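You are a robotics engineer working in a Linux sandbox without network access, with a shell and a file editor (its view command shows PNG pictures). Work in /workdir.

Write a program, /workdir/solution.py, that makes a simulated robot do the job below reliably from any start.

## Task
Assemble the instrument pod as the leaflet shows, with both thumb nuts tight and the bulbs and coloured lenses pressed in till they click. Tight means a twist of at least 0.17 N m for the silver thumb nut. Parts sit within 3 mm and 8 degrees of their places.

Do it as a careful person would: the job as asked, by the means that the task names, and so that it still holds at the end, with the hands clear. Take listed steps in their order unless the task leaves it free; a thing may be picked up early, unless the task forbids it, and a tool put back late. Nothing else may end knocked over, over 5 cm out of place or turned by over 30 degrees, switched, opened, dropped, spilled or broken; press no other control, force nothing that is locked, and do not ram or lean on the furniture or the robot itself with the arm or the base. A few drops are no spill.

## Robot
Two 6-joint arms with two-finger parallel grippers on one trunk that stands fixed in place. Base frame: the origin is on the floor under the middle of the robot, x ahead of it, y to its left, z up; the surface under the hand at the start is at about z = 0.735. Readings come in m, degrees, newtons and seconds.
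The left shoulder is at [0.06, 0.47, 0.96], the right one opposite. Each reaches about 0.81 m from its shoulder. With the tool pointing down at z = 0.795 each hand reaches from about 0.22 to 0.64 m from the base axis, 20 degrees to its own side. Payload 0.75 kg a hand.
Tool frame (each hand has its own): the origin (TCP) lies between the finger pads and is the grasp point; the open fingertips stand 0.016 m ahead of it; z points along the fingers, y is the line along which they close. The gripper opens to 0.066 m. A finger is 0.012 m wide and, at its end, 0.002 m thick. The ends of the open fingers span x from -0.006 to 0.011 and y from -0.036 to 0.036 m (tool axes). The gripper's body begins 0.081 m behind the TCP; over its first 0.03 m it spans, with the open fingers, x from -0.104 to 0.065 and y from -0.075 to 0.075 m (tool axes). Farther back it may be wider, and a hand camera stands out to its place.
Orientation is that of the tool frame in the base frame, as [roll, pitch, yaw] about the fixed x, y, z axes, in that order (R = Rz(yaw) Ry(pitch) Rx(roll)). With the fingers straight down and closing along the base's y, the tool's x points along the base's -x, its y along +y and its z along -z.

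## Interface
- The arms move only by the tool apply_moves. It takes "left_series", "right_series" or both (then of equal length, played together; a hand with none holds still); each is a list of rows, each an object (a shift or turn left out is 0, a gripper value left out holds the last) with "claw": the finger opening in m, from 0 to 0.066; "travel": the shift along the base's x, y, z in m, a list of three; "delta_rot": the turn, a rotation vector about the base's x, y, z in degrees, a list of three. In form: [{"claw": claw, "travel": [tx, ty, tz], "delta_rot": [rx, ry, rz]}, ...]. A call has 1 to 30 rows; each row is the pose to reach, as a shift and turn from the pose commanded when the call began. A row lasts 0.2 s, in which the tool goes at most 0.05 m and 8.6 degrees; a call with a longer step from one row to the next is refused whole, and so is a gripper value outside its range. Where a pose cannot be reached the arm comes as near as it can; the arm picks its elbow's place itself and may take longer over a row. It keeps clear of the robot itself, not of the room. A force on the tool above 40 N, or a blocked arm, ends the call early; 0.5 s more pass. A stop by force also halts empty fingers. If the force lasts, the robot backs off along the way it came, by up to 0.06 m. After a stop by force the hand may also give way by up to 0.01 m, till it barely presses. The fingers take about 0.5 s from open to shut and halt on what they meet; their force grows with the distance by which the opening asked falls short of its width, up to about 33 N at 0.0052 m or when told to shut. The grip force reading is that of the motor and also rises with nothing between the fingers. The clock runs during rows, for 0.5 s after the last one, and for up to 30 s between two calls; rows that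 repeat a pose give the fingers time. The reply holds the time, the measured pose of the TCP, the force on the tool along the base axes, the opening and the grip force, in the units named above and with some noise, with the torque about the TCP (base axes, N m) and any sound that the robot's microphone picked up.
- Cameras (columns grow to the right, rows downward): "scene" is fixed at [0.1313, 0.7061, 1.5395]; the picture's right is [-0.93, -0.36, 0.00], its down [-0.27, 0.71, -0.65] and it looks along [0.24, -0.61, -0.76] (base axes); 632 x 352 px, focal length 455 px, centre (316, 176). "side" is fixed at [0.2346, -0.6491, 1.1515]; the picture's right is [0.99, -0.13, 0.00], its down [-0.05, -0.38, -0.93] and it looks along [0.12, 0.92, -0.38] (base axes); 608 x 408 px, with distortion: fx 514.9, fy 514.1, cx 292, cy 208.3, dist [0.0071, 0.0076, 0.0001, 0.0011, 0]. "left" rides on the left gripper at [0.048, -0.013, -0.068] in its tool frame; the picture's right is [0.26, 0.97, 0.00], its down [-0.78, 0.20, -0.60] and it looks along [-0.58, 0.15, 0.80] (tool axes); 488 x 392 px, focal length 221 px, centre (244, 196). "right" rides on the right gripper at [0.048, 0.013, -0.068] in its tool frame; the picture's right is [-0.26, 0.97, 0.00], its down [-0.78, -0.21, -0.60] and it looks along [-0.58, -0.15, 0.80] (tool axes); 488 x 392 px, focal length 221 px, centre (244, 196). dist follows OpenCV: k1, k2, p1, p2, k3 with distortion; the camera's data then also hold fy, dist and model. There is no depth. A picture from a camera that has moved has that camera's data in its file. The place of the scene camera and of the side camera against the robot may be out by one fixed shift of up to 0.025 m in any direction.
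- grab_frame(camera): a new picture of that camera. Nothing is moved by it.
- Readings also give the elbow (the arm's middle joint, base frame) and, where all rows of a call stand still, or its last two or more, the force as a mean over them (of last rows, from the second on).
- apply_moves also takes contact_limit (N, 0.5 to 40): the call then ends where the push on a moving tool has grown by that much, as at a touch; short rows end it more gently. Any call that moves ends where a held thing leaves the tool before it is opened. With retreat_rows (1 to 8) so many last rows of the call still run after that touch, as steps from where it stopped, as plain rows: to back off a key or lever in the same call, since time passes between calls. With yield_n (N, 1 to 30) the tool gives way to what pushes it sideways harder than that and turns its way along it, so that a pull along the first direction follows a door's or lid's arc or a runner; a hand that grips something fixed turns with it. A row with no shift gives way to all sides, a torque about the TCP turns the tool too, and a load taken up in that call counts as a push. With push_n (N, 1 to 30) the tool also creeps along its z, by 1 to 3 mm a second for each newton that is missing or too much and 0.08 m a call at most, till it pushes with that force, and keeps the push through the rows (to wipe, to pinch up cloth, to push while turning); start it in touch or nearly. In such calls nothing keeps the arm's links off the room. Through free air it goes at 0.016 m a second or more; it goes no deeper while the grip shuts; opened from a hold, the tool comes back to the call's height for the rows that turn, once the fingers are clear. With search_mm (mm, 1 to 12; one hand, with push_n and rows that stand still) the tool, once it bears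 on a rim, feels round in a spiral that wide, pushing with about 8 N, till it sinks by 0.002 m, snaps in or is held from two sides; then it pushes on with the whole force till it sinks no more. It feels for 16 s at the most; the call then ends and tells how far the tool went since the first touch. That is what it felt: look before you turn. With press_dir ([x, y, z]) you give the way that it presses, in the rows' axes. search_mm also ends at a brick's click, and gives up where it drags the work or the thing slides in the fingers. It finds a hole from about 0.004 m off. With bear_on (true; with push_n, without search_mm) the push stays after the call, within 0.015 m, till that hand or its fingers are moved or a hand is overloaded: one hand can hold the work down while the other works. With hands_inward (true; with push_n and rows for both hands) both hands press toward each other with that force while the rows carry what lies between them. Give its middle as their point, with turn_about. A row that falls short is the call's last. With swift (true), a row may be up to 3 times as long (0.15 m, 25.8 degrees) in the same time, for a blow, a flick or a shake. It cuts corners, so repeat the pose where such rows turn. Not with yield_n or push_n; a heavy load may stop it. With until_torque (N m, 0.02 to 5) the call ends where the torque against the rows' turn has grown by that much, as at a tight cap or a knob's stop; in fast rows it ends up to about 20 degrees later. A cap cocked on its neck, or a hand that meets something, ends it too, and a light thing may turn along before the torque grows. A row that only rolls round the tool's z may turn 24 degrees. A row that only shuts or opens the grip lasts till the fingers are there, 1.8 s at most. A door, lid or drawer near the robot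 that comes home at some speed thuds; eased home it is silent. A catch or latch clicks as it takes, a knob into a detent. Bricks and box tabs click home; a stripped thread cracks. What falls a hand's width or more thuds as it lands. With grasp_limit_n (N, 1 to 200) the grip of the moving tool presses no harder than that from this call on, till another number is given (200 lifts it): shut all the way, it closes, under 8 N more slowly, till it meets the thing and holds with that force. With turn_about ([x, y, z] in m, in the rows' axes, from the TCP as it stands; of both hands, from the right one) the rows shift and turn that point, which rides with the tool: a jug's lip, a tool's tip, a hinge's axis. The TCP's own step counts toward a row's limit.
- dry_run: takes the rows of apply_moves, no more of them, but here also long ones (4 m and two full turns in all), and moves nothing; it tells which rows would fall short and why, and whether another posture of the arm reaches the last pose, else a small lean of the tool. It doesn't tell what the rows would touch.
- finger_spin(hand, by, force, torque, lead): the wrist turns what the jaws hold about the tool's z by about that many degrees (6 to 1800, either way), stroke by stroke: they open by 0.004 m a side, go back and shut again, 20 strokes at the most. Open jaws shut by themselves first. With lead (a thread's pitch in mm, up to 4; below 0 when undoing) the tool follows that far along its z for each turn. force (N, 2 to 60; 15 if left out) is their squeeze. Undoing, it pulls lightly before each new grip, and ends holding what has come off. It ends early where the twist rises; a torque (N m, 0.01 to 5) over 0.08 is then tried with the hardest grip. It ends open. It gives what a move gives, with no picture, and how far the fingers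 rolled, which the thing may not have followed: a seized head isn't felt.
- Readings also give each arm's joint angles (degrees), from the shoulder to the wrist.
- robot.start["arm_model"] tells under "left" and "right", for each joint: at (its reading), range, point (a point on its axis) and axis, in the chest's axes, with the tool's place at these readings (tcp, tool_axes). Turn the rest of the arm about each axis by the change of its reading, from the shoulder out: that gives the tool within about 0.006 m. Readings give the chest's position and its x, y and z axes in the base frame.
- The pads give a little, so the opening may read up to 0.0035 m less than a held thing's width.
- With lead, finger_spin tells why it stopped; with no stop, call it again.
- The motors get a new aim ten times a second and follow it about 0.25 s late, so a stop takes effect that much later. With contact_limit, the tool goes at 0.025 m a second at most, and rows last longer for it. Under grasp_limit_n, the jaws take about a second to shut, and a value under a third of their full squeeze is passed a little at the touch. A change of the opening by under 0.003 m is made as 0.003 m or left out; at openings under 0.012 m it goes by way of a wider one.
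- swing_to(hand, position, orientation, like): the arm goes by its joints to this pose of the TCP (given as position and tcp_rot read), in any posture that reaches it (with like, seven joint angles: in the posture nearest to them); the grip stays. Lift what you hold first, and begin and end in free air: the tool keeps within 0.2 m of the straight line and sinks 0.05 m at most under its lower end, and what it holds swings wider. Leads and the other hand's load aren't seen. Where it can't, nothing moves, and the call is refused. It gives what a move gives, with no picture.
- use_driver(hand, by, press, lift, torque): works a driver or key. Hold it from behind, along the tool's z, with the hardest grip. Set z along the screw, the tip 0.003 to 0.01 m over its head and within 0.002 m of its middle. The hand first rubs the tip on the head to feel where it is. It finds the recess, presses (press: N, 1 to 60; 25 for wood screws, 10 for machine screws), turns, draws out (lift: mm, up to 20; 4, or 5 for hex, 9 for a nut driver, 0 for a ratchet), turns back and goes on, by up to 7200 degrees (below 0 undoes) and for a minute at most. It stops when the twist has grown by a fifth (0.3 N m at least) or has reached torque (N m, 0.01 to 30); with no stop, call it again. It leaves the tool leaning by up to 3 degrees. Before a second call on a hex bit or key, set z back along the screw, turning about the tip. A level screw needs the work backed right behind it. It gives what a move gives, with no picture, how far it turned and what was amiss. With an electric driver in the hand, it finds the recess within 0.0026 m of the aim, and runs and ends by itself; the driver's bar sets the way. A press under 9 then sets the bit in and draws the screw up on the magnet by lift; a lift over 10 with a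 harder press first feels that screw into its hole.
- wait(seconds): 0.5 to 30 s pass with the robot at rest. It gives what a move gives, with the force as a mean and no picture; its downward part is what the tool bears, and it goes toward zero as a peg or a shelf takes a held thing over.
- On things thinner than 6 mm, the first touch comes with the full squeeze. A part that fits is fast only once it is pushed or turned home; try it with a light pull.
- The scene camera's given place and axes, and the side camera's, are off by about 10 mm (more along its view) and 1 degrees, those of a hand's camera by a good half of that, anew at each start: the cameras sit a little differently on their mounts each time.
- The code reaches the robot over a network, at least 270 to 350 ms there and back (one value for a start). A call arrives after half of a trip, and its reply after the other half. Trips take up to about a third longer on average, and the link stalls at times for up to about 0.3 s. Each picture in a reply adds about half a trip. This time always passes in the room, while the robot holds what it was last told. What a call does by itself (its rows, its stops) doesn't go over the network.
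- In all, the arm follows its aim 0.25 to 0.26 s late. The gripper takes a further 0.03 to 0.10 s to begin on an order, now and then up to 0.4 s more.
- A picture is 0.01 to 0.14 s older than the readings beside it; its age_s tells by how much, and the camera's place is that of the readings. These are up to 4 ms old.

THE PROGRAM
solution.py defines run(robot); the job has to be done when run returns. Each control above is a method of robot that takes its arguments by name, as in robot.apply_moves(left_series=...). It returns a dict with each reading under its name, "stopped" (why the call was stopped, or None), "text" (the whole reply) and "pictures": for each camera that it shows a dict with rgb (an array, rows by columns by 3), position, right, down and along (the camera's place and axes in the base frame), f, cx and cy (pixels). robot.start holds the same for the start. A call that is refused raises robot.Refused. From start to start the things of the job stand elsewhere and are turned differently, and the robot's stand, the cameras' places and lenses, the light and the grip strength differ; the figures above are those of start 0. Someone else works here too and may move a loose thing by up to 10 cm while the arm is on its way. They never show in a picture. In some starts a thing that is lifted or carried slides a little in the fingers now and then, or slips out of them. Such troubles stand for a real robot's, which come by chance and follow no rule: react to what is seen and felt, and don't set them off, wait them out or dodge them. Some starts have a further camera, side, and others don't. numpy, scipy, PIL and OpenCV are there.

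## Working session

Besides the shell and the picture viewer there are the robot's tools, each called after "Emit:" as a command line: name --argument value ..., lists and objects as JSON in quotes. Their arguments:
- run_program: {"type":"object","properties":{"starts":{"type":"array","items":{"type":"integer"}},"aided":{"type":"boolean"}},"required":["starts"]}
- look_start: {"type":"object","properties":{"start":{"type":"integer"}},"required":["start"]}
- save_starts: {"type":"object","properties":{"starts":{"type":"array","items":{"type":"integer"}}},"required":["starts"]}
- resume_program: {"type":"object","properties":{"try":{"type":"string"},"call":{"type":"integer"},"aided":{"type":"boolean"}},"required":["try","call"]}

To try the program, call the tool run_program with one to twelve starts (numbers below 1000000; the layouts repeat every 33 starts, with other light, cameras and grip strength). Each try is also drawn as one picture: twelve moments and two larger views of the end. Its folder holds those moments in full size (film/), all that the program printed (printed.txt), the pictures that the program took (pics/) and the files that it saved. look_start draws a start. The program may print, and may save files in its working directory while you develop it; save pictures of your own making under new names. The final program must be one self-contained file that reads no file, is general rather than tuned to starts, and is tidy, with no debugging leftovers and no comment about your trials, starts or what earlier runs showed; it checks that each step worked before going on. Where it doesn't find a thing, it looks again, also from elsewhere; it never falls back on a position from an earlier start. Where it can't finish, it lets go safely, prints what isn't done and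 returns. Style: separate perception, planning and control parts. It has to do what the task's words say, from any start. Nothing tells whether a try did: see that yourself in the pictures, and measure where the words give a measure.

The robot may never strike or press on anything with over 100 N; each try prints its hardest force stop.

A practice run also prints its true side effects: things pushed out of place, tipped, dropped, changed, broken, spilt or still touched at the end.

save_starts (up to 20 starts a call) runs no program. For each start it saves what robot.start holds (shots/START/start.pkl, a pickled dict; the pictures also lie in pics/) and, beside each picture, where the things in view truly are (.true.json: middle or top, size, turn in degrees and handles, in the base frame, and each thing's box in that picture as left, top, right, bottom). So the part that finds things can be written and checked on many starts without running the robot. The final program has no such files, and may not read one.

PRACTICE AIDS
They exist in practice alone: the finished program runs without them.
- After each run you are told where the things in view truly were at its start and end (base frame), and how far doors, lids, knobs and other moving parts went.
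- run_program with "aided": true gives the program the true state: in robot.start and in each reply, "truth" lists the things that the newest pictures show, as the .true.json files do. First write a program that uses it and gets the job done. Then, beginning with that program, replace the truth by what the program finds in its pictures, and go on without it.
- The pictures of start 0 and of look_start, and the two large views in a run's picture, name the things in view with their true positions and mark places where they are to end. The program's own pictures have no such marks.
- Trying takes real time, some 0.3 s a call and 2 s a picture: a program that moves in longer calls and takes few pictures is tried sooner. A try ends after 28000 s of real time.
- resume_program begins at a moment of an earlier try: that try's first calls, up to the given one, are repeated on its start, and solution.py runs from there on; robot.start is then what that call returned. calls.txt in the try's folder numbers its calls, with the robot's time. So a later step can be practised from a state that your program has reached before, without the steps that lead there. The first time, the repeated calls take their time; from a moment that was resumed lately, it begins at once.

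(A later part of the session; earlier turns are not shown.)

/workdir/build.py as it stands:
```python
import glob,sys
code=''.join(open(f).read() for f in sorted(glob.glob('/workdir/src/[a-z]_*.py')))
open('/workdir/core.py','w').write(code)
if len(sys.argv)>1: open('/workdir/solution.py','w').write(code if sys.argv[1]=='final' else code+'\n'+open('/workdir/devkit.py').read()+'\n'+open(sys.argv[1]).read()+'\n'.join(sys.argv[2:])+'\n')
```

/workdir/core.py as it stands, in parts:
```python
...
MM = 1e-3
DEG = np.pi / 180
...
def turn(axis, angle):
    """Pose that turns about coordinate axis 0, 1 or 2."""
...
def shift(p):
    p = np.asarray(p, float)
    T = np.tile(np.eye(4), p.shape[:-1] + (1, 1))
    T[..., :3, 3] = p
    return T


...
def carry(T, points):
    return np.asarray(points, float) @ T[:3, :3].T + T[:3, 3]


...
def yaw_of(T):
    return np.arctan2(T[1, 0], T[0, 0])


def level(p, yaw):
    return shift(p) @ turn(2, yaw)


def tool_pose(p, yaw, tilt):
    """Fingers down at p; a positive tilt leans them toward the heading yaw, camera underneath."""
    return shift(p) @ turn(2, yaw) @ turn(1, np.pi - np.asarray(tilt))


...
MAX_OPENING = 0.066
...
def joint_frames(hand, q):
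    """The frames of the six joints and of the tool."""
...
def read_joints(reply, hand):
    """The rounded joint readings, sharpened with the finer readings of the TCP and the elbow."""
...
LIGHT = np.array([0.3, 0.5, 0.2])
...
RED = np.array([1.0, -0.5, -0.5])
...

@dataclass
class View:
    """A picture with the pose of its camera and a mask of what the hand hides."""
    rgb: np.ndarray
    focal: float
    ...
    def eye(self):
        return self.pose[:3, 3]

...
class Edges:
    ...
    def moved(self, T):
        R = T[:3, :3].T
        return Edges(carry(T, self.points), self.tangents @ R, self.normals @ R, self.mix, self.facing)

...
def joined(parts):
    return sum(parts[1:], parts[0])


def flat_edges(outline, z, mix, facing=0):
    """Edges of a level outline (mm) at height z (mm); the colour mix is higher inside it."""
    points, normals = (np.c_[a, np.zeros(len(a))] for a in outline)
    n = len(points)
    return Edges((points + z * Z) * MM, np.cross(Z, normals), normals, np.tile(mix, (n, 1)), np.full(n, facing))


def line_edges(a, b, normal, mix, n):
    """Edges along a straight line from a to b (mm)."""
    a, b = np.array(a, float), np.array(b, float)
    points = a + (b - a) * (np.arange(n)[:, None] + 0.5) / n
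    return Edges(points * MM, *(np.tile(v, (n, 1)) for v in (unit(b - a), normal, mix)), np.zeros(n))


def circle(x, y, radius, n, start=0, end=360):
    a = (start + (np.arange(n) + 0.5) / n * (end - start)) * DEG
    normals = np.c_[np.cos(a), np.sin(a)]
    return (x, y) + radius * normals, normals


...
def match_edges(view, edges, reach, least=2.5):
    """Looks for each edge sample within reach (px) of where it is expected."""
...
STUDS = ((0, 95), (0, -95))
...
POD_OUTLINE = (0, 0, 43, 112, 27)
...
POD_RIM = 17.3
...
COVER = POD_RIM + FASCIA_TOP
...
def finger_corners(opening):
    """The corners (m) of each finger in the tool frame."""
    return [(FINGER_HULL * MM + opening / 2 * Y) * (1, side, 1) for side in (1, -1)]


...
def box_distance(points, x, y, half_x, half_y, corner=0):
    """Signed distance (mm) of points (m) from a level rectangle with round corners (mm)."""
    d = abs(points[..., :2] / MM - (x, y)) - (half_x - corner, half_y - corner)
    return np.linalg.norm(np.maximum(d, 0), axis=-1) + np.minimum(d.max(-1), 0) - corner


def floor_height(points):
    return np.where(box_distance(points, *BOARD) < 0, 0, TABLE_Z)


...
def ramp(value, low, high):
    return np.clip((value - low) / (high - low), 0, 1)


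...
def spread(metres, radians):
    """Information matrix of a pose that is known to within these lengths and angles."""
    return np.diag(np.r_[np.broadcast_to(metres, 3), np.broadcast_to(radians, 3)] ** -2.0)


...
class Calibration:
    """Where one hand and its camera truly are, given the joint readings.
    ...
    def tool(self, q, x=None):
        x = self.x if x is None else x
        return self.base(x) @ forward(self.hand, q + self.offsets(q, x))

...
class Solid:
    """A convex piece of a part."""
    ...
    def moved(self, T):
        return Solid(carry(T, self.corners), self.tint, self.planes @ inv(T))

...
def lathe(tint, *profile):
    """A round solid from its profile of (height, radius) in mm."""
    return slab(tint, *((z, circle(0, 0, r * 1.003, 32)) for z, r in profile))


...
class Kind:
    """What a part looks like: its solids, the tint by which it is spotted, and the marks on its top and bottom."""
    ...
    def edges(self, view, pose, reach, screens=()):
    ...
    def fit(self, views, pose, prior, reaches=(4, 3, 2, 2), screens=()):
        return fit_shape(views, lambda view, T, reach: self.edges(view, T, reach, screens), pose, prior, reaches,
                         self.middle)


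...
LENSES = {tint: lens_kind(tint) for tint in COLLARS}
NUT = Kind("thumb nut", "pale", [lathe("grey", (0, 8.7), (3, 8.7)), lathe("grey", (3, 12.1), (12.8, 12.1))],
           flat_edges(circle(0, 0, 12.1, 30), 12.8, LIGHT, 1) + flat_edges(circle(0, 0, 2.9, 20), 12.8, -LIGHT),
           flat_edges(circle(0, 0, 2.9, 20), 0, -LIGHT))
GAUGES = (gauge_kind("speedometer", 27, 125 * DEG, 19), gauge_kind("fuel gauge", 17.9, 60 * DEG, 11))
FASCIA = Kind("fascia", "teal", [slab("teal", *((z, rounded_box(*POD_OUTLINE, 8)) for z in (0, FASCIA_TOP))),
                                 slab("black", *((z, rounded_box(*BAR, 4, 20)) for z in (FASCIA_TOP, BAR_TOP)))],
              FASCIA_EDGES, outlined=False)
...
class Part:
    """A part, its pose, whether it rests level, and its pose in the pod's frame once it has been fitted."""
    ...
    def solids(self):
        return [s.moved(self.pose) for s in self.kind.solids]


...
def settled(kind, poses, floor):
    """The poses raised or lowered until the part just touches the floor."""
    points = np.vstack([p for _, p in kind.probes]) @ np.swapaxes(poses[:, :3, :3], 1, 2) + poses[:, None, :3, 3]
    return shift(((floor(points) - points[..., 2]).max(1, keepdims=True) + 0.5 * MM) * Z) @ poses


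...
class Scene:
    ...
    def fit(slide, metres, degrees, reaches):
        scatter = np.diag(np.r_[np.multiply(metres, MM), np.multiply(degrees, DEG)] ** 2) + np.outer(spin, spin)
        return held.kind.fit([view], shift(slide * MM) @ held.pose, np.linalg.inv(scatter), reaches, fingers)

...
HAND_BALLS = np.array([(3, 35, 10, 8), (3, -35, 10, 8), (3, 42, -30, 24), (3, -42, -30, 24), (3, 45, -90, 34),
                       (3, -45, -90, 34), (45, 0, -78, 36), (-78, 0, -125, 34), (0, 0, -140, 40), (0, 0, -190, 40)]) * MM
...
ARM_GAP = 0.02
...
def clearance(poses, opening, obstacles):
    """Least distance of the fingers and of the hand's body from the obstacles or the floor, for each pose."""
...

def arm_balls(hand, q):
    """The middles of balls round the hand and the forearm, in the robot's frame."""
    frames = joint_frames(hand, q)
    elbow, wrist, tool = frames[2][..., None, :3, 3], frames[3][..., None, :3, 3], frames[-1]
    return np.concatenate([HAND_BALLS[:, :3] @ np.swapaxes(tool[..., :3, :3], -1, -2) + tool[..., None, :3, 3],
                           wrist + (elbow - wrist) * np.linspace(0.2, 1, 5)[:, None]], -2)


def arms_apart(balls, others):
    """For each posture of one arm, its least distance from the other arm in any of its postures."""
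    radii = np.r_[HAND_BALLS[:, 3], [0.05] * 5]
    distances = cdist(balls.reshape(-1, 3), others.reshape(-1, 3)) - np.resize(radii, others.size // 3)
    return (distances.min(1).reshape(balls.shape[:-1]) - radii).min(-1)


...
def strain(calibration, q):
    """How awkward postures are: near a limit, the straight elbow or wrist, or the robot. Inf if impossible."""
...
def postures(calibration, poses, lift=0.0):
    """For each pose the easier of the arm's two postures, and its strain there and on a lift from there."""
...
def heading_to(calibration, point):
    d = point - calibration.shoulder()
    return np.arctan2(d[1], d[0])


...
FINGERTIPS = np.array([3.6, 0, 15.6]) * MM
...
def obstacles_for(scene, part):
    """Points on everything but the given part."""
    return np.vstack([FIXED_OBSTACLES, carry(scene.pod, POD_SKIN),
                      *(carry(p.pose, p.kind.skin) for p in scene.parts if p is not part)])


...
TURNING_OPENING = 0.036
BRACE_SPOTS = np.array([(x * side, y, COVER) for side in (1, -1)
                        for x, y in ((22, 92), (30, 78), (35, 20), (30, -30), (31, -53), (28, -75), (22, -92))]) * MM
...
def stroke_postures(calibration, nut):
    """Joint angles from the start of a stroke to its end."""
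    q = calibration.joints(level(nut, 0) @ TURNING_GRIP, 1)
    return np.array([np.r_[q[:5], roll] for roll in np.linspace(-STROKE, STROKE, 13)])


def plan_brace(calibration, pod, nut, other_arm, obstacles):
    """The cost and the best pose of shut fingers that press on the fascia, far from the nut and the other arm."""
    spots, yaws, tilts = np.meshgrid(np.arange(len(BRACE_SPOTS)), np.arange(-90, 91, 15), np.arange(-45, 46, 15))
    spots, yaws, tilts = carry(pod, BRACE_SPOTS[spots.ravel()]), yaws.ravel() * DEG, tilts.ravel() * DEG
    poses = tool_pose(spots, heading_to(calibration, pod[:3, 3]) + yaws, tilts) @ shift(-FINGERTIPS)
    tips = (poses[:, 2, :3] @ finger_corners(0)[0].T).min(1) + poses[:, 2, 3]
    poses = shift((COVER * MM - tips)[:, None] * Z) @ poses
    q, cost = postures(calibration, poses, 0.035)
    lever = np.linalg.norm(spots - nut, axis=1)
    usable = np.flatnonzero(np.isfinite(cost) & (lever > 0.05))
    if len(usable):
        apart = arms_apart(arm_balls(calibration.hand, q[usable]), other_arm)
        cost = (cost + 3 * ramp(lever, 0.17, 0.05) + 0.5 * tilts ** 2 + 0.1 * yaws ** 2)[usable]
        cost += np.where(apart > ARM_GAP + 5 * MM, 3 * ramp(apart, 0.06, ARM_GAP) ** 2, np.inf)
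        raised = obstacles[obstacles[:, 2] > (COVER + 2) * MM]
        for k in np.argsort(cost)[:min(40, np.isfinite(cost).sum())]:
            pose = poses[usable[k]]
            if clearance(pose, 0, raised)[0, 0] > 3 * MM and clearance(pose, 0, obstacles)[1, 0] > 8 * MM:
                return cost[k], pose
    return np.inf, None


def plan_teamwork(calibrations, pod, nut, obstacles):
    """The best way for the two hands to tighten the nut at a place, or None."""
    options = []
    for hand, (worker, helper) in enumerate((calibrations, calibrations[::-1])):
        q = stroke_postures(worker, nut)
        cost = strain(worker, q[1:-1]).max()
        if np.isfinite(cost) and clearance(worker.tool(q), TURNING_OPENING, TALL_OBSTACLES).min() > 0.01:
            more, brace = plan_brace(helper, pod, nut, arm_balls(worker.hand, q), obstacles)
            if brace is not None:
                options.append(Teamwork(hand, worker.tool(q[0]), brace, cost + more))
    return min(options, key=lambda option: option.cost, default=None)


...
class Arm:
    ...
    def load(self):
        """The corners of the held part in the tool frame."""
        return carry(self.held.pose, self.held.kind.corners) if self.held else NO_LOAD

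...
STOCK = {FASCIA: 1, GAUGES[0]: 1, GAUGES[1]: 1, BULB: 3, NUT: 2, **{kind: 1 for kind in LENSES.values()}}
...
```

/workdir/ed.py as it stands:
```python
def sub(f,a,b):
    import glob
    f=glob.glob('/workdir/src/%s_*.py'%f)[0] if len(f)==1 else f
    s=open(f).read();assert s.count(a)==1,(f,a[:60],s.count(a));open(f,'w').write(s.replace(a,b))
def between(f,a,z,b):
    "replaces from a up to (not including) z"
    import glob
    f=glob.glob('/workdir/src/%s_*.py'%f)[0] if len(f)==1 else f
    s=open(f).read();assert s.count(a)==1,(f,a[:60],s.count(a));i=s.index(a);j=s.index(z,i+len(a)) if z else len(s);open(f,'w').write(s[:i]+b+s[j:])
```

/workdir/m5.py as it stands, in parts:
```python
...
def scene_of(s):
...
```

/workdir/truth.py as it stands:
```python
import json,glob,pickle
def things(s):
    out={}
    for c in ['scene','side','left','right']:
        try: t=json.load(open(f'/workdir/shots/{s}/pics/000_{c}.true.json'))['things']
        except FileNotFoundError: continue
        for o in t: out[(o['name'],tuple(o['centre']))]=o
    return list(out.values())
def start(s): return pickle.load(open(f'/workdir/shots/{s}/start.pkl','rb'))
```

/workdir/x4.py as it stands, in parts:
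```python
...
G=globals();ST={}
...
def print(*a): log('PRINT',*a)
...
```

View /workdir/v/a.png

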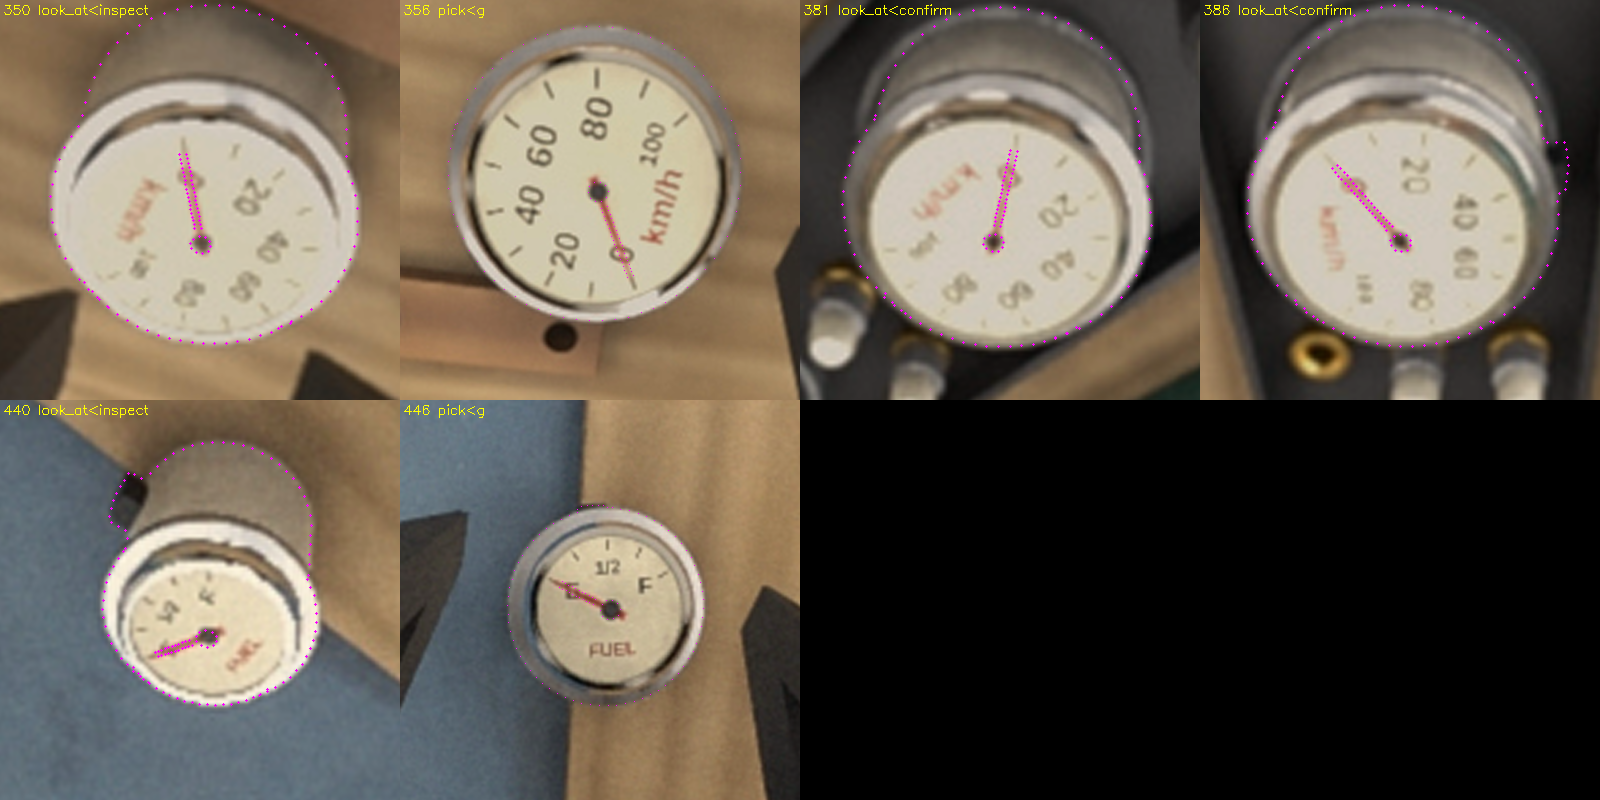

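```bash
cd /workdir; cat > m11.py <<'E'
"height bias of single-view fits of resting parts, by how much the model is grown"
from dv import *
import core
def grown(K,d):
    S=[]
    for s in K.solids:
        c=s.corners.copy();r=np.hypot(c[:,0],c[:,1])[:,None];c[:,:2]*=1+d*MM/r;S.append(Solid(c,s.tint))
    return Kind(K.name,K.tint,S,K.marks,K.under_marks,K.needle,K.outlined,K.banded)
KINDS={k.name:k for k in STOCK};R={};G={}
for run in sorted(glob.glob('runs/018_start*')):
    D=load(run[5:]);V=D['V']
    for i,e in enumerate(V[:-1]):
        n=V[i+1]
        if not(e['by'].startswith('pick') and not e['held'] and n['held']): continue
        K=KINDS[n['held'][0]]
        if K is FASCIA: continue
        g=[c for c in D['calls'][e['call']:n['call']] if c[0]=='apply_moves' and len(list(c[1].values())[0])==1]
        cal=Calibration(e['h'],*D['cal'][e['h']=='right'][:0:-1]);cal.x=D['cal'][e['h']=='right'][0]
        P=cal.tool(read_joints(g[-1][2],e['h']))@n['held'][1];P=settled(K,P[None],floor_height)[0]
        vs=[x for x in V[max(0,i-3):i] if 'inspect' in x['by']][-2:]+[e]
        for d in (0,.2):
            K2=G.setdefault((K.name,d),grown(K,d))
            P2=K2.fit([x['v'] for x in vs],P,spread([4*MM,4*MM,.05*MM],[.2*DEG,.2*DEG,15*DEG])).pose
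            for x in vs:
                f=K2.fit([x['v']],P2,spread(8*MM,.2*DEG),(3,2,2,2))
                R.setdefault((K.name.split()[-1],x is e,d),[]).append((carry(f.pose,K.middle)-carry(P2,K.middle))[2]/MM)
            f=K2.fit([x['v'] for x in vs],P2,spread(8*MM,.2*DEG),(3,2,2,2));R.setdefault((K.name.split()[-1],2,d),[]).append((carry(f.pose,K.middle)-carry(P2,K.middle))[2]/MM)
for k in sorted(R): print(k,len(R[k]),'%.1f sd %.1f'%(np.median(R[k]),np.std(R[k])),end=' | ' if k[2]==0 else '\n')
E
python3 m11.py
```

```text
('bulb', False, 0) 40 -3.0 sd 2.0 | ('bulb', False, 0.2) 40 -5.5 sd 2.1
('bulb', True, 0) 20 -0.6 sd 1.1 | ('bulb', True, 0.2) 20 -2.2 sd 1.2
('bulb', 2, 0) 20 -0.4 sd 0.7 | ('bulb', 2, 0.2) 20 -0.5 sd 0.7
('gauge', False, 0) 8 3.0 sd 0.6 | ('gauge', False, 0.2) 8 1.5 sd 0.5
('gauge', True, 0) 4 3.4 sd 1.2 | ('gauge', True, 0.2) 4 2.2 sd 1.1
('gauge', 2, 0) 4 1.8 sd 0.3 | ('gauge', 2, 0.2) 4 1.5 sd 0.4
('lens', False, 0) 68 -1.9 sd 1.7 | ('lens', False, 0.2) 68 -4.5 sd 1.8
('lens', True, 0) 34 -0.3 sd 1.0 | ('lens', True, 0.2) 34 -2.1 sd 1.1
('lens', 2, 0) 34 -0.4 sd 0.6 | ('lens', 2, 0.2) 34 -0.4 sd 0.7
('nut', False, 0) 20 -4.0 sd 2.9 | ('nut', False, 0.2) 20 -5.4 sd 3.3
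('nut', True, 0) 10 -3.1 sd 1.9 | ('nut', True, 0.2) 10 -4.7 sd 1.6
('nut', 2, 0) 10 -1.8 sd 0.6 | ('nut', 2, 0.2) 10 -2.1 sd 0.7
('speedometer', False, 0) 6 1.3 sd 2.2 | ('speedometer', False, 0.2) 6 0.3 sd 2.2
('speedometer', True, 0) 3 0.6 sd 1.6 | ('speedometer', True, 0.2) 3 -0.1 sd 1.6
('speedometer', 2, 0) 3 0.6 sd 1.5 | ('speedometer', 2, 0.2) 3 0.5 sd 1.4
```

```bash
cd /workdir; cat > m12.py <<'E'
"refit of nut and gauge models on floor-constrained views"
from dv import *
import core
KINDS={k.name:k for k in STOCK};SETS={}
for run in sorted(glob.glob('runs/018_start*')):
    D=load(run[5:]);V=D['V']
    for i,e in enumerate(V[:-1]):
        n=V[i+1]
        if not(e['by'].startswith('pick') and not e['held'] and n['held']): continue
        K=KINDS[n['held'][0]]
        if K not in (NUT,*GAUGES): continue
        g=[c for c in D['calls'][e['call']:n['call']] if c[0]=='apply_moves' and len(list(c[1].values())[0])==1]
        cal=Calibration(e['h'],*D['cal'][e['h']=='right'][:0:-1]);cal.x=D['cal'][e['h']=='right'][0]
        P=cal.tool(read_joints(g[-1][2],e['h']))@n['held'][1];P=level(P[:3,3],yaw_of(P))
        if box_distance(P[:3,3],*POD_OUTLINE)<0: continue
        P[2,3]=floor_height(P[:3,3])-.3*MM
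        SETS.setdefault(K,[]).append(([x['v'] for x in [x for x in V[max(0,i-3):i] if 'inspect' in x['by']][-2:]+[e]],P))
def nut(p): return Kind("thumb nut","pale",[lathe("grey",(0,p[0]),(p[1],p[0])),lathe("grey",(p[1],p[2]),(p[3],p[2]))],flat_edges(circle(0,0,p[2],30),p[3],LIGHT,1)+flat_edges(circle(0,0,p[4],20),p[3],-LIGHT))
def gauge(p,K):
    angle,length=K.needle;body=p[0]+K.solids[0].corners[:,0].max()/MM/1.003/np.cos(np.pi/32)
    needle=joined([line_edges((3,.6*s,p[6]),(length,.6*s,p[6]),s*Y,RED,length) for s in (1,-1)])
    return Kind(K.name,'pale',[lathe("grey",(0,body),(p[1],body)),lathe("grey",(p[1],body+p[2]),(p[3],body+p[2])),lathe("pale",(p[3],body-p[4]),(p[5],body-p[4])),K.solids[3]],needle.moved(turn(2,angle))+flat_edges(circle(0,0,1.9,10),p[6]+.5,-LIGHT),needle=K.needle)
def cost(make,p,sets):
    c=[]
    for K,(vs,P) in sets:
        K2=make(p,K);f=K2.fit(vs,P,spread([4*MM,4*MM,.02*MM],[.1*DEG,.1*DEG,15*DEG]),(3,2,2))
        o=np.concatenate([match_edges(v,K2.edges(v,f.pose,2),2).offset for v in vs]);c.append(np.log1p((o/.4)**2).mean())
    return np.mean(c)
for make,p,sets in ((lambda p,K:nut(p),[8.7,3,12.1,12.8,2.9],[(NUT,s) for s in SETS[NUT]]),(gauge,[0,27,1.8,29,1.95,33.7,32.8],[(K,s) for K in GAUGES for s in SETS[K]])):
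    p=np.array(p,float);best=cost(make,p,sets);print('start',best,len(sets))
    for step in (1,1,.5,.5,.25,.12):
        for j in range(len(p)):
            for d in (step,-step):
                q=p.copy();q[j]+=d;c=cost(make,q,sets)
                if c<best: best,p=c,q;break
    print(p,best)
E
time python3 m12.py
```

```text
start 1.4331643526802829 10
[ 8.7   2.25 11.97 12.05  3.15] 1.1676670918609307
start 1.4771006568381395 6
[-0.12 29.13  2.05 31.37  2.95 35.07 34.05] 1.0014863230680717
real	0m57.521s
user	0m57.082s
sys	0m0.305s
```

```bash
cd /workdir; cat > a.py <<'E'
import truth,numpy as np
for s in range(33):
    p=[t for t in truth.things(s) if 'pod back' in t['name']][0];c=np.array(p['centre'][:2]);a=np.radians(p['yaw']+90);u=np.array([-np.sin(a),np.cos(a)])*.095
    print(s,c,'%.0f'%np.degrees(a),*['%.0f/%.0f'%tuple(1000*np.linalg.norm(c+k*u-(.06,.47*h)) for h in (1,-1)) for k in (1,-1)],end=' | ' if s%3<2 else '\n')
E
python3 a.py; cat m9.py
```

```text
0 [0.393 0.125] -1 418/767 551/600 | 1 [ 0.365 -0.03 ] 0 507/616 669/460 | 2 [ 0.465 -0.03 ] 0 573/671 720/532
3 [ 0.415 -0.08 ] 0 577/601 736/462 | 4 [0.415 0.02 ] 0 502/684 650/531 | 5 [0.475 0.182] 2 455/853 567/697
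6 [ 0.357 -0.016] 2 489/623 654/468 | 7 [0.368 0.108] 1 406/739 552/574 | 8 [0.365 0.12 ] 0 398/750 539/581
9 [ 0.415 -0.08 ] 0 577/601 736/462 | 10 [0.415 0.094] 1 451/748 591/589 | 11 [0.413 0.145] -1 423/794 548/628
12 [0.363 0.017] 2 467/655 628/498 | 13 [0.415 0.02 ] 0 502/684 650/531 | 14 [ 0.482 -0.053] 1 600/662 749/532
15 [ 0.423 -0.063] 3 566/616 728/483 | 16 [0.42  0.015] -2 512/684 655/529 | 17 [0.414 0.128] -1 433/779 561/614
18 [0.365 0.07 ] 0 431/704 581/539 | 19 [ 0.41  -0.034] 3 535/633 696/492 | 20 [0.435 0.033] 0 508/706 651/554
21 [ 0.403 -0.086] -1 576/590 735/447 | 22 [0.415 0.02 ] 0 502/684 650/531 | 23 [0.409 0.026] -3 497/689 639/528
24 [0.308 0.086] 3 378/695 542/526 | 25 [0.372 0.164] 1 375/792 509/624 | 26 [0.407 0.041] -1 483/699 628/541
27 [ 0.363 -0.021] 4 495/619 663/470 | 28 [ 0.317 -0.032] 1 480/591 651/430 | 29 [0.365 0.07 ] 0 431/704 581/539
30 [0.418 0.06 ] 0 477/720 619/563 | 31 [0.415 0.02 ] 0 502/684 650/531 | 32 [0.415 0.02 ] 0 502/684 650/531
from m5 import *
for s in range(33):
    sc,cals=scene_of(s);out=[];t0=time.time()
    for p in sc.parts:
        if p.kind is FASCIA: p.pose=p.seat=shift(POD_RIM*MM*Z)
    sc.parts=[p for p in sc.parts if p.kind is FASCIA or 'lens' in p.kind.name]+[Part(NUT,shift([0,y*MM,COVER*MM])) for _,y in STUDS]
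    for x,y in STUDS:
        nut=np.array([x,y,COVER])*MM;t=plan_teamwork(cals,np.eye(4),nut,obstacles_for(sc,None))
        if t is None: out.append('NONE q2=%s'%[(stroke_postures(c,nut)[0,2]/DEG).round() for c in cals]);continue
        h=cals[1-t.hand];q=postures(h,t.brace[None],.035)[0]
        out.append('%s c%.1f q2=%.0f brace%s t%.0f gap%.0f'%('LR'[t.hand],t.cost,stroke_postures(cals[t.hand],nut)[0,2]/DEG,(carry(t.brace,FINGERTIPS)[:2]/MM).round(),np.arccos(-t.brace[2,2])/DEG,arms_apart(arm_balls(h.hand,q),arm_balls(cals[t.hand].hand,stroke_postures(cals[t.hand],nut)))[0]/MM))
    print(s,(inv(cals[0].base())[:2,3]/MM).round(),*['%-50s'%o for o in out],flush=True)
```

```bash
cd /workdir; cat > a.py <<'E'
from ed import *
sub('f','''def arm_balls(hand, q):
    """The middles of balls round the hand and the forearm, in the robot's frame."""
    frames = joint_frames(hand, q)
    elbow, wrist, tool = frames[2][..., None, :3, 3], frames[3][..., None, :3, 3], frames[-1]
    return np.concatenate([HAND_BALLS[:, :3] @ np.swapaxes(tool[..., :3, :3], -1, -2) + tool[..., None, :3, 3],
''','''def arm_balls(hand, q, opening=MAX_OPENING):
    """The middles of balls round the hand and the forearm, in the robot's frame."""
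    frames = joint_frames(hand, q)
    elbow, wrist, tool = frames[2][..., None, :3, 3], frames[3][..., None, :3, 3], frames[-1]
    middles = HAND_BALLS[:, :3].copy()
    middles[:4, 1] -= np.sign(middles[:4, 1]) * (MAX_OPENING - opening) / 2
    return np.concatenate([middles @ np.swapaxes(tool[..., :3, :3], -1, -2) + tool[..., None, :3, 3],
''')
between('f','BRACE_SPOTS =','\n\n@dataclass\nclass Teamwork','''BRACE_SPOTS = np.array([(x * side, y, COVER) for side in (1, -1) for x, y in (
    (22, 92), (30, 78), (35, 55), (35, 20), (32, -28), (33, -42), (33, -56), (30, -75), (22, -92))]) * MM
''')
between('f','def plan_brace','def plan_teamwork','''def plan_brace(calibration, pod, nut, other_arm, obstacles):
    """The cost and the best pose of shut fingers that press on the fascia, far from the nut and the other arm."""
    spots, yaws, tilts, rolls = (a.ravel() for a in np.meshgrid(
        np.arange(len(BRACE_SPOTS)), *(np.arange(*span) * DEG for span in ((-90, 91, 15), (0, 61, 10), (0, 360, 45)))))
    spots = carry(pod, BRACE_SPOTS[spots])
    poses = tool_pose(spots, heading_to(calibration, pod[:3, 3]) + yaws, tilts) @ turn(2, rolls) @ shift(-FINGERTIPS)
    tips = (poses[:, 2, :3] @ np.vstack(finger_corners(0)).T).min(1) + poses[:, 2, 3]
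    poses = shift((COVER * MM - tips)[:, None] * Z) @ poses
    q, cost = postures(calibration, poses, 0.035)
    lever = np.linalg.norm(spots - nut, axis=1)
    usable = np.flatnonzero(np.isfinite(cost) & (lever > 0.04))
    if len(usable):
        apart = arms_apart(arm_balls(calibration.hand, q[usable], 0), other_arm)
        cost = (cost + 6 * ramp(lever, 0.17, 0.04) ** 2 + 0.5 * tilts ** 2 + 0.1 * abs(q[:, 5]))[usable]
        cost += np.where(apart > ARM_GAP, 4 * ramp(apart, 0.06, ARM_GAP) ** 2, np.inf)
        raised = obstacles[obstacles[:, 2] > (COVER + 2) * MM]
        for k in np.argsort(cost)[:min(60, np.isfinite(cost).sum())]:
            pose = poses[usable[k]]
            if clearance(pose, 0, raised)[0, 0] > 3 * MM and clearance(pose, 0, obstacles)[1, 0] > 8 * MM:
                return cost[k], pose
    return np.inf, None


''')
sub('f','arm_balls(worker.hand, q), obstacles)','arm_balls(worker.hand, q, TURNING_OPENING), obstacles)')
E
python3 a.py; python3 build.py; sed -i 's/for s in range(33):/for s in map(int,sys.argv[1:]):/; s/arm_balls(h.hand,q),arm_balls(cals\[t.hand\].hand,stroke_postures(cals\[t.hand\],nut))/arm_balls(h.hand,q,0),arm_balls(cals[t.hand].hand,stroke_postures(cals[t.hand],nut),.036)/; s/^    print(s,/    print(s,"%.0fs"%(time.time()-t0),/' m9.py; python3 m9.py 0 5 11 17 25 14 10 4
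```

```text
0 1s [393. 124.] L c0.2 q2=103 brace[-22. -92.] t30 gap57           NONE q2=[np.float64(59.0), np.float64(26.0)]      
5 1s [475. 181.] L c0.6 q2=93 brace[-22. -92.] t40 gap87            NONE q2=[np.float64(51.0), np.float64(nan)]       
11 1s [413. 145.] L c0.2 q2=102 brace[-30. -75.] t30 gap58           NONE q2=[np.float64(61.0), np.float64(nan)]       
17 1s [414. 127.] L c0.2 q2=99 brace[-30. -75.] t30 gap58            NONE q2=[np.float64(54.0), np.float64(nan)]       
25 1s [372. 164.] L c0.2 q2=114 brace[-30. -75.] t30 gap58           NONE q2=[np.float64(76.0), np.float64(nan)]       
14 0s [482. -52.] NONE q2=[np.float64(26.0), np.float64(nan)]        R c0.2 q2=68 brace[-30.  78.] t30 gap58           
10 2s [415.  94.] L c0.3 q2=94 brace[-30. -75.] t30 gap57            R c1.7 q2=37 brace[22. 92.] t30 gap62             
4 1s [415.  20.] L c0.2 q2=79 brace[ 22. -92.] t30 gap61            R c0.2 q2=68 brace[22. 92.] t30 gap59             
```

```bash
cd /workdir; cat > a.py <<'E'
from m5 import *
for s,k in ((0,1),(5,1),(11,1),(17,1),(25,1),(14,0)):
    sc,cals=scene_of(s);t0=time.time()
    for p in sc.parts:
        if p.kind is FASCIA: p.pose=p.seat=shift(POD_RIM*MM*Z)
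    sc.parts=[p for p in sc.parts if p.kind is FASCIA or 'lens' in p.kind.name]+[Part(NUT,shift([0,y*MM,COVER*MM])) for _,y in STUDS]
    nut=np.array([*STUDS[k],COVER])*MM;ob=obstacles_for(sc,None);out=[]
    w,h=cals
    q0=stroke_postures(w,nut)[0]
    for half in (160,80,50,30):
        best=(np.inf,)
        for c in np.arange(-160+half,161-half,20):
            q=np.array([np.r_[q0[:5],r*DEG] for r in np.linspace(c-half,c+half,2+half//13)])
            B=arm_balls(w.hand,q,.036);cost,P=plan_brace(h,np.eye(4),nut,B,ob)
            if cost<best[0]: best=(cost,c,P,B)
        if len(best)>1:
            cost,c,P,B=best;qh=postures(h,P[None],.035)[0]
            out.append('%d: c%.1f mid%d at%s t%.0f gap%.0f'%(half,cost,c,(carry(P,FINGERTIPS)[:2]/MM).round(),np.arccos(-P[2,2])/DEG,arms_apart(arm_balls(h.hand,qh,0),B)[0]/MM))
    print(s,strain(w,q0*[1,1,1,1,1,0]).round(1),*out,'%.0fs'%(time.time()-t0))
E
python3 a.py
```

```text
0 0.1 12s
5 0.2 11s
11 0.0 11s
17 0.1 11s
25 0.0 11s
14 inf 160: c0.2 mid0 at[-30. -75.] t30 gap57 80: c0.1 mid-80 at[-30. -75.] t20 gap59 50: c0.1 mid-110 at[-30. -75.] t20 gap64 30: c0.1 mid-130 at[-30. -75.] t20 gap64 14s
```

```bash
cd /workdir; cat > a.py <<'E'
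from m5 import *
for s,k in ((0,1),(5,1),(11,1),(25,1)):
    sc,cals=scene_of(s);t0=time.time()
    nut=np.array([*STUDS[k],COVER])*MM
    w,h=cals
    q0=stroke_postures(w,nut)[0]
    S=np.vstack([BRACE_SPOTS,np.array([(-20,25,COVER),(0,25,COVER),(-36,-8,47),(-36,55,COVER)])*MM])
    spots, yaws, tilts, rolls = (a.ravel() for a in np.meshgrid(np.arange(len(S)), *(np.arange(*span) * DEG for span in ((-90, 91, 15), (0, 71, 10), (0, 360, 45)))))
    sp=S[spots];poses = tool_pose(sp, heading_to(h, 0*Z) + yaws, tilts) @ turn(2, rolls) @ shift(-FINGERTIPS)
    q,cost=postures(h,poses,.035);u=np.flatnonzero(np.isfinite(cost));Bh=arm_balls(h.hand,q[u],0)
    for half in (160,50):
        best={}
        for c in np.arange(-160+half,161-half,20):
            qq=np.array([np.r_[q0[:5],r*DEG] for r in np.linspace(c-half,c+half,2+half//13)])
            ap=arms_apart(Bh,arm_balls(w.hand,qq,.036))
            for j in set(spots[u]):
                m=np.flatnonzero(spots[u]==j);i=m[ap[m].argmax()]
                if ap[i]>best.get(j,(-1,))[0]: best[j]=(ap[i],c,tilts[u][i]/DEG,yaws[u][i]/DEG,rolls[u][i]/DEG,cost[u][i])
        print(s,half,*['%s g%.0f(m%d t%d y%d r%d c%.1f)'%((S[j,:2]/MM).astype(int),b[0]/MM,*b[1:]) for j,b in sorted(best.items(),key=lambda x:-x[1][0])[:5]])
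sc,cals=scene_of(14);q=stroke_postures(cals[0],np.array([0,95,COVER])*MM);print(q[6]/DEG,strain(cals[0],q))
E
python3 a.py
```

```text
0 160 [-36  55] g3(m0 t70 y-14 r180 c2.5) [-35  55] g2(m0 t70 y-14 r180 c2.4) [-30  78] g0(m0 t70 y0 r270 c2.8) [-35  20] g-2(m0 t59 y-29 r180 c2.2) [-33 -42] g-3(m0 t59 y-59 r315 c2.7)
0 50 [-33 -42] g19(m-30 t59 y-59 r0 c2.5) [-33 -56] g15(m-30 t59 y-59 r0 c2.2) [-36  -8] g14(m50 t59 y-45 r0 c0.9) [-32 -28] g11(m50 t59 y-45 r0 c1.7) [-35  20] g9(m110 t59 y-29 r180 c2.2)
5 160 [-30 -75] g4(m0 t70 y-29 r45 c0.7) [-33 -56] g-2(m0 t70 y-29 r45 c1.0) [-22 -92] g-5(m0 t70 y-29 r225 c0.7) [-33 -42] g-13(m0 t70 y-14 r270 c1.1) [-32 -28] g-14(m0 t70 y-14 r270 c1.4)
5 50 [-33 -56] g12(m-10 t70 y-29 r45 c1.0) [-30 -75] g7(m-30 t70 y-29 r45 c0.7) [-33 -42] g3(m-70 t70 y-14 r0 c1.1) [-32 -28] g1(m-30 t70 y-14 r0 c1.4) [-22 -92] g-0(m110 t70 y-14 r180 c0.4)
11 160 [-30 -75] g-3(m0 t70 y-14 r45 c0.1) [-32 -28] g-4(m0 t59 y-45 r270 c1.6) [-22 -92] g-5(m0 t70 y-29 r135 c1.6) [-35  20] g-8(m0 t70 y-14 r90 c0.8) [-33 -42] g-9(m0 t59 y-45 r270 c1.4)
11 50 [-36  -8] g13(m50 t70 y-29 r0 c2.6) [-32 -28] g12(m50 t59 y-45 r0 c1.2) [-33 -42] g9(m-30 t59 y-45 r0 c1.0) [-33 -56] g9(m-30 t59 y-45 r0 c0.8) [-30 -75] g6(m-30 t59 y-59 r0 c1.4)
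25 160 [-30 -75] g-6(m0 t70 y-14 r45 c2.0) [-22 -92] g-6(m0 t70 y-14 r45 c0.9) [ 22 -92] g-9(m0 t70 y45 r315 c0.8) [-35  20] g-11(m0 t59 y-29 r90 c2.6) [-36  -8] g-15(m0 t59 y-29 r90 c0.9)
25 50 [-32 -28] g10(m50 t59 y-45 r0 c2.7) [-33 -42] g9(m-30 t59 y-45 r0 c2.5) [-33 -56] g7(m-30 t59 y-45 r0 c2.3) [-35  20] g7(m70 t59 y-29 r0 c2.3) [-30 -75] g4(m-50 t59 y-45 r0 c2.0)
[-45.47  67.49  25.82   0.    86.69   0.  ] [inf inf inf inf inf inf inf inf inf inf inf inf inf]
```

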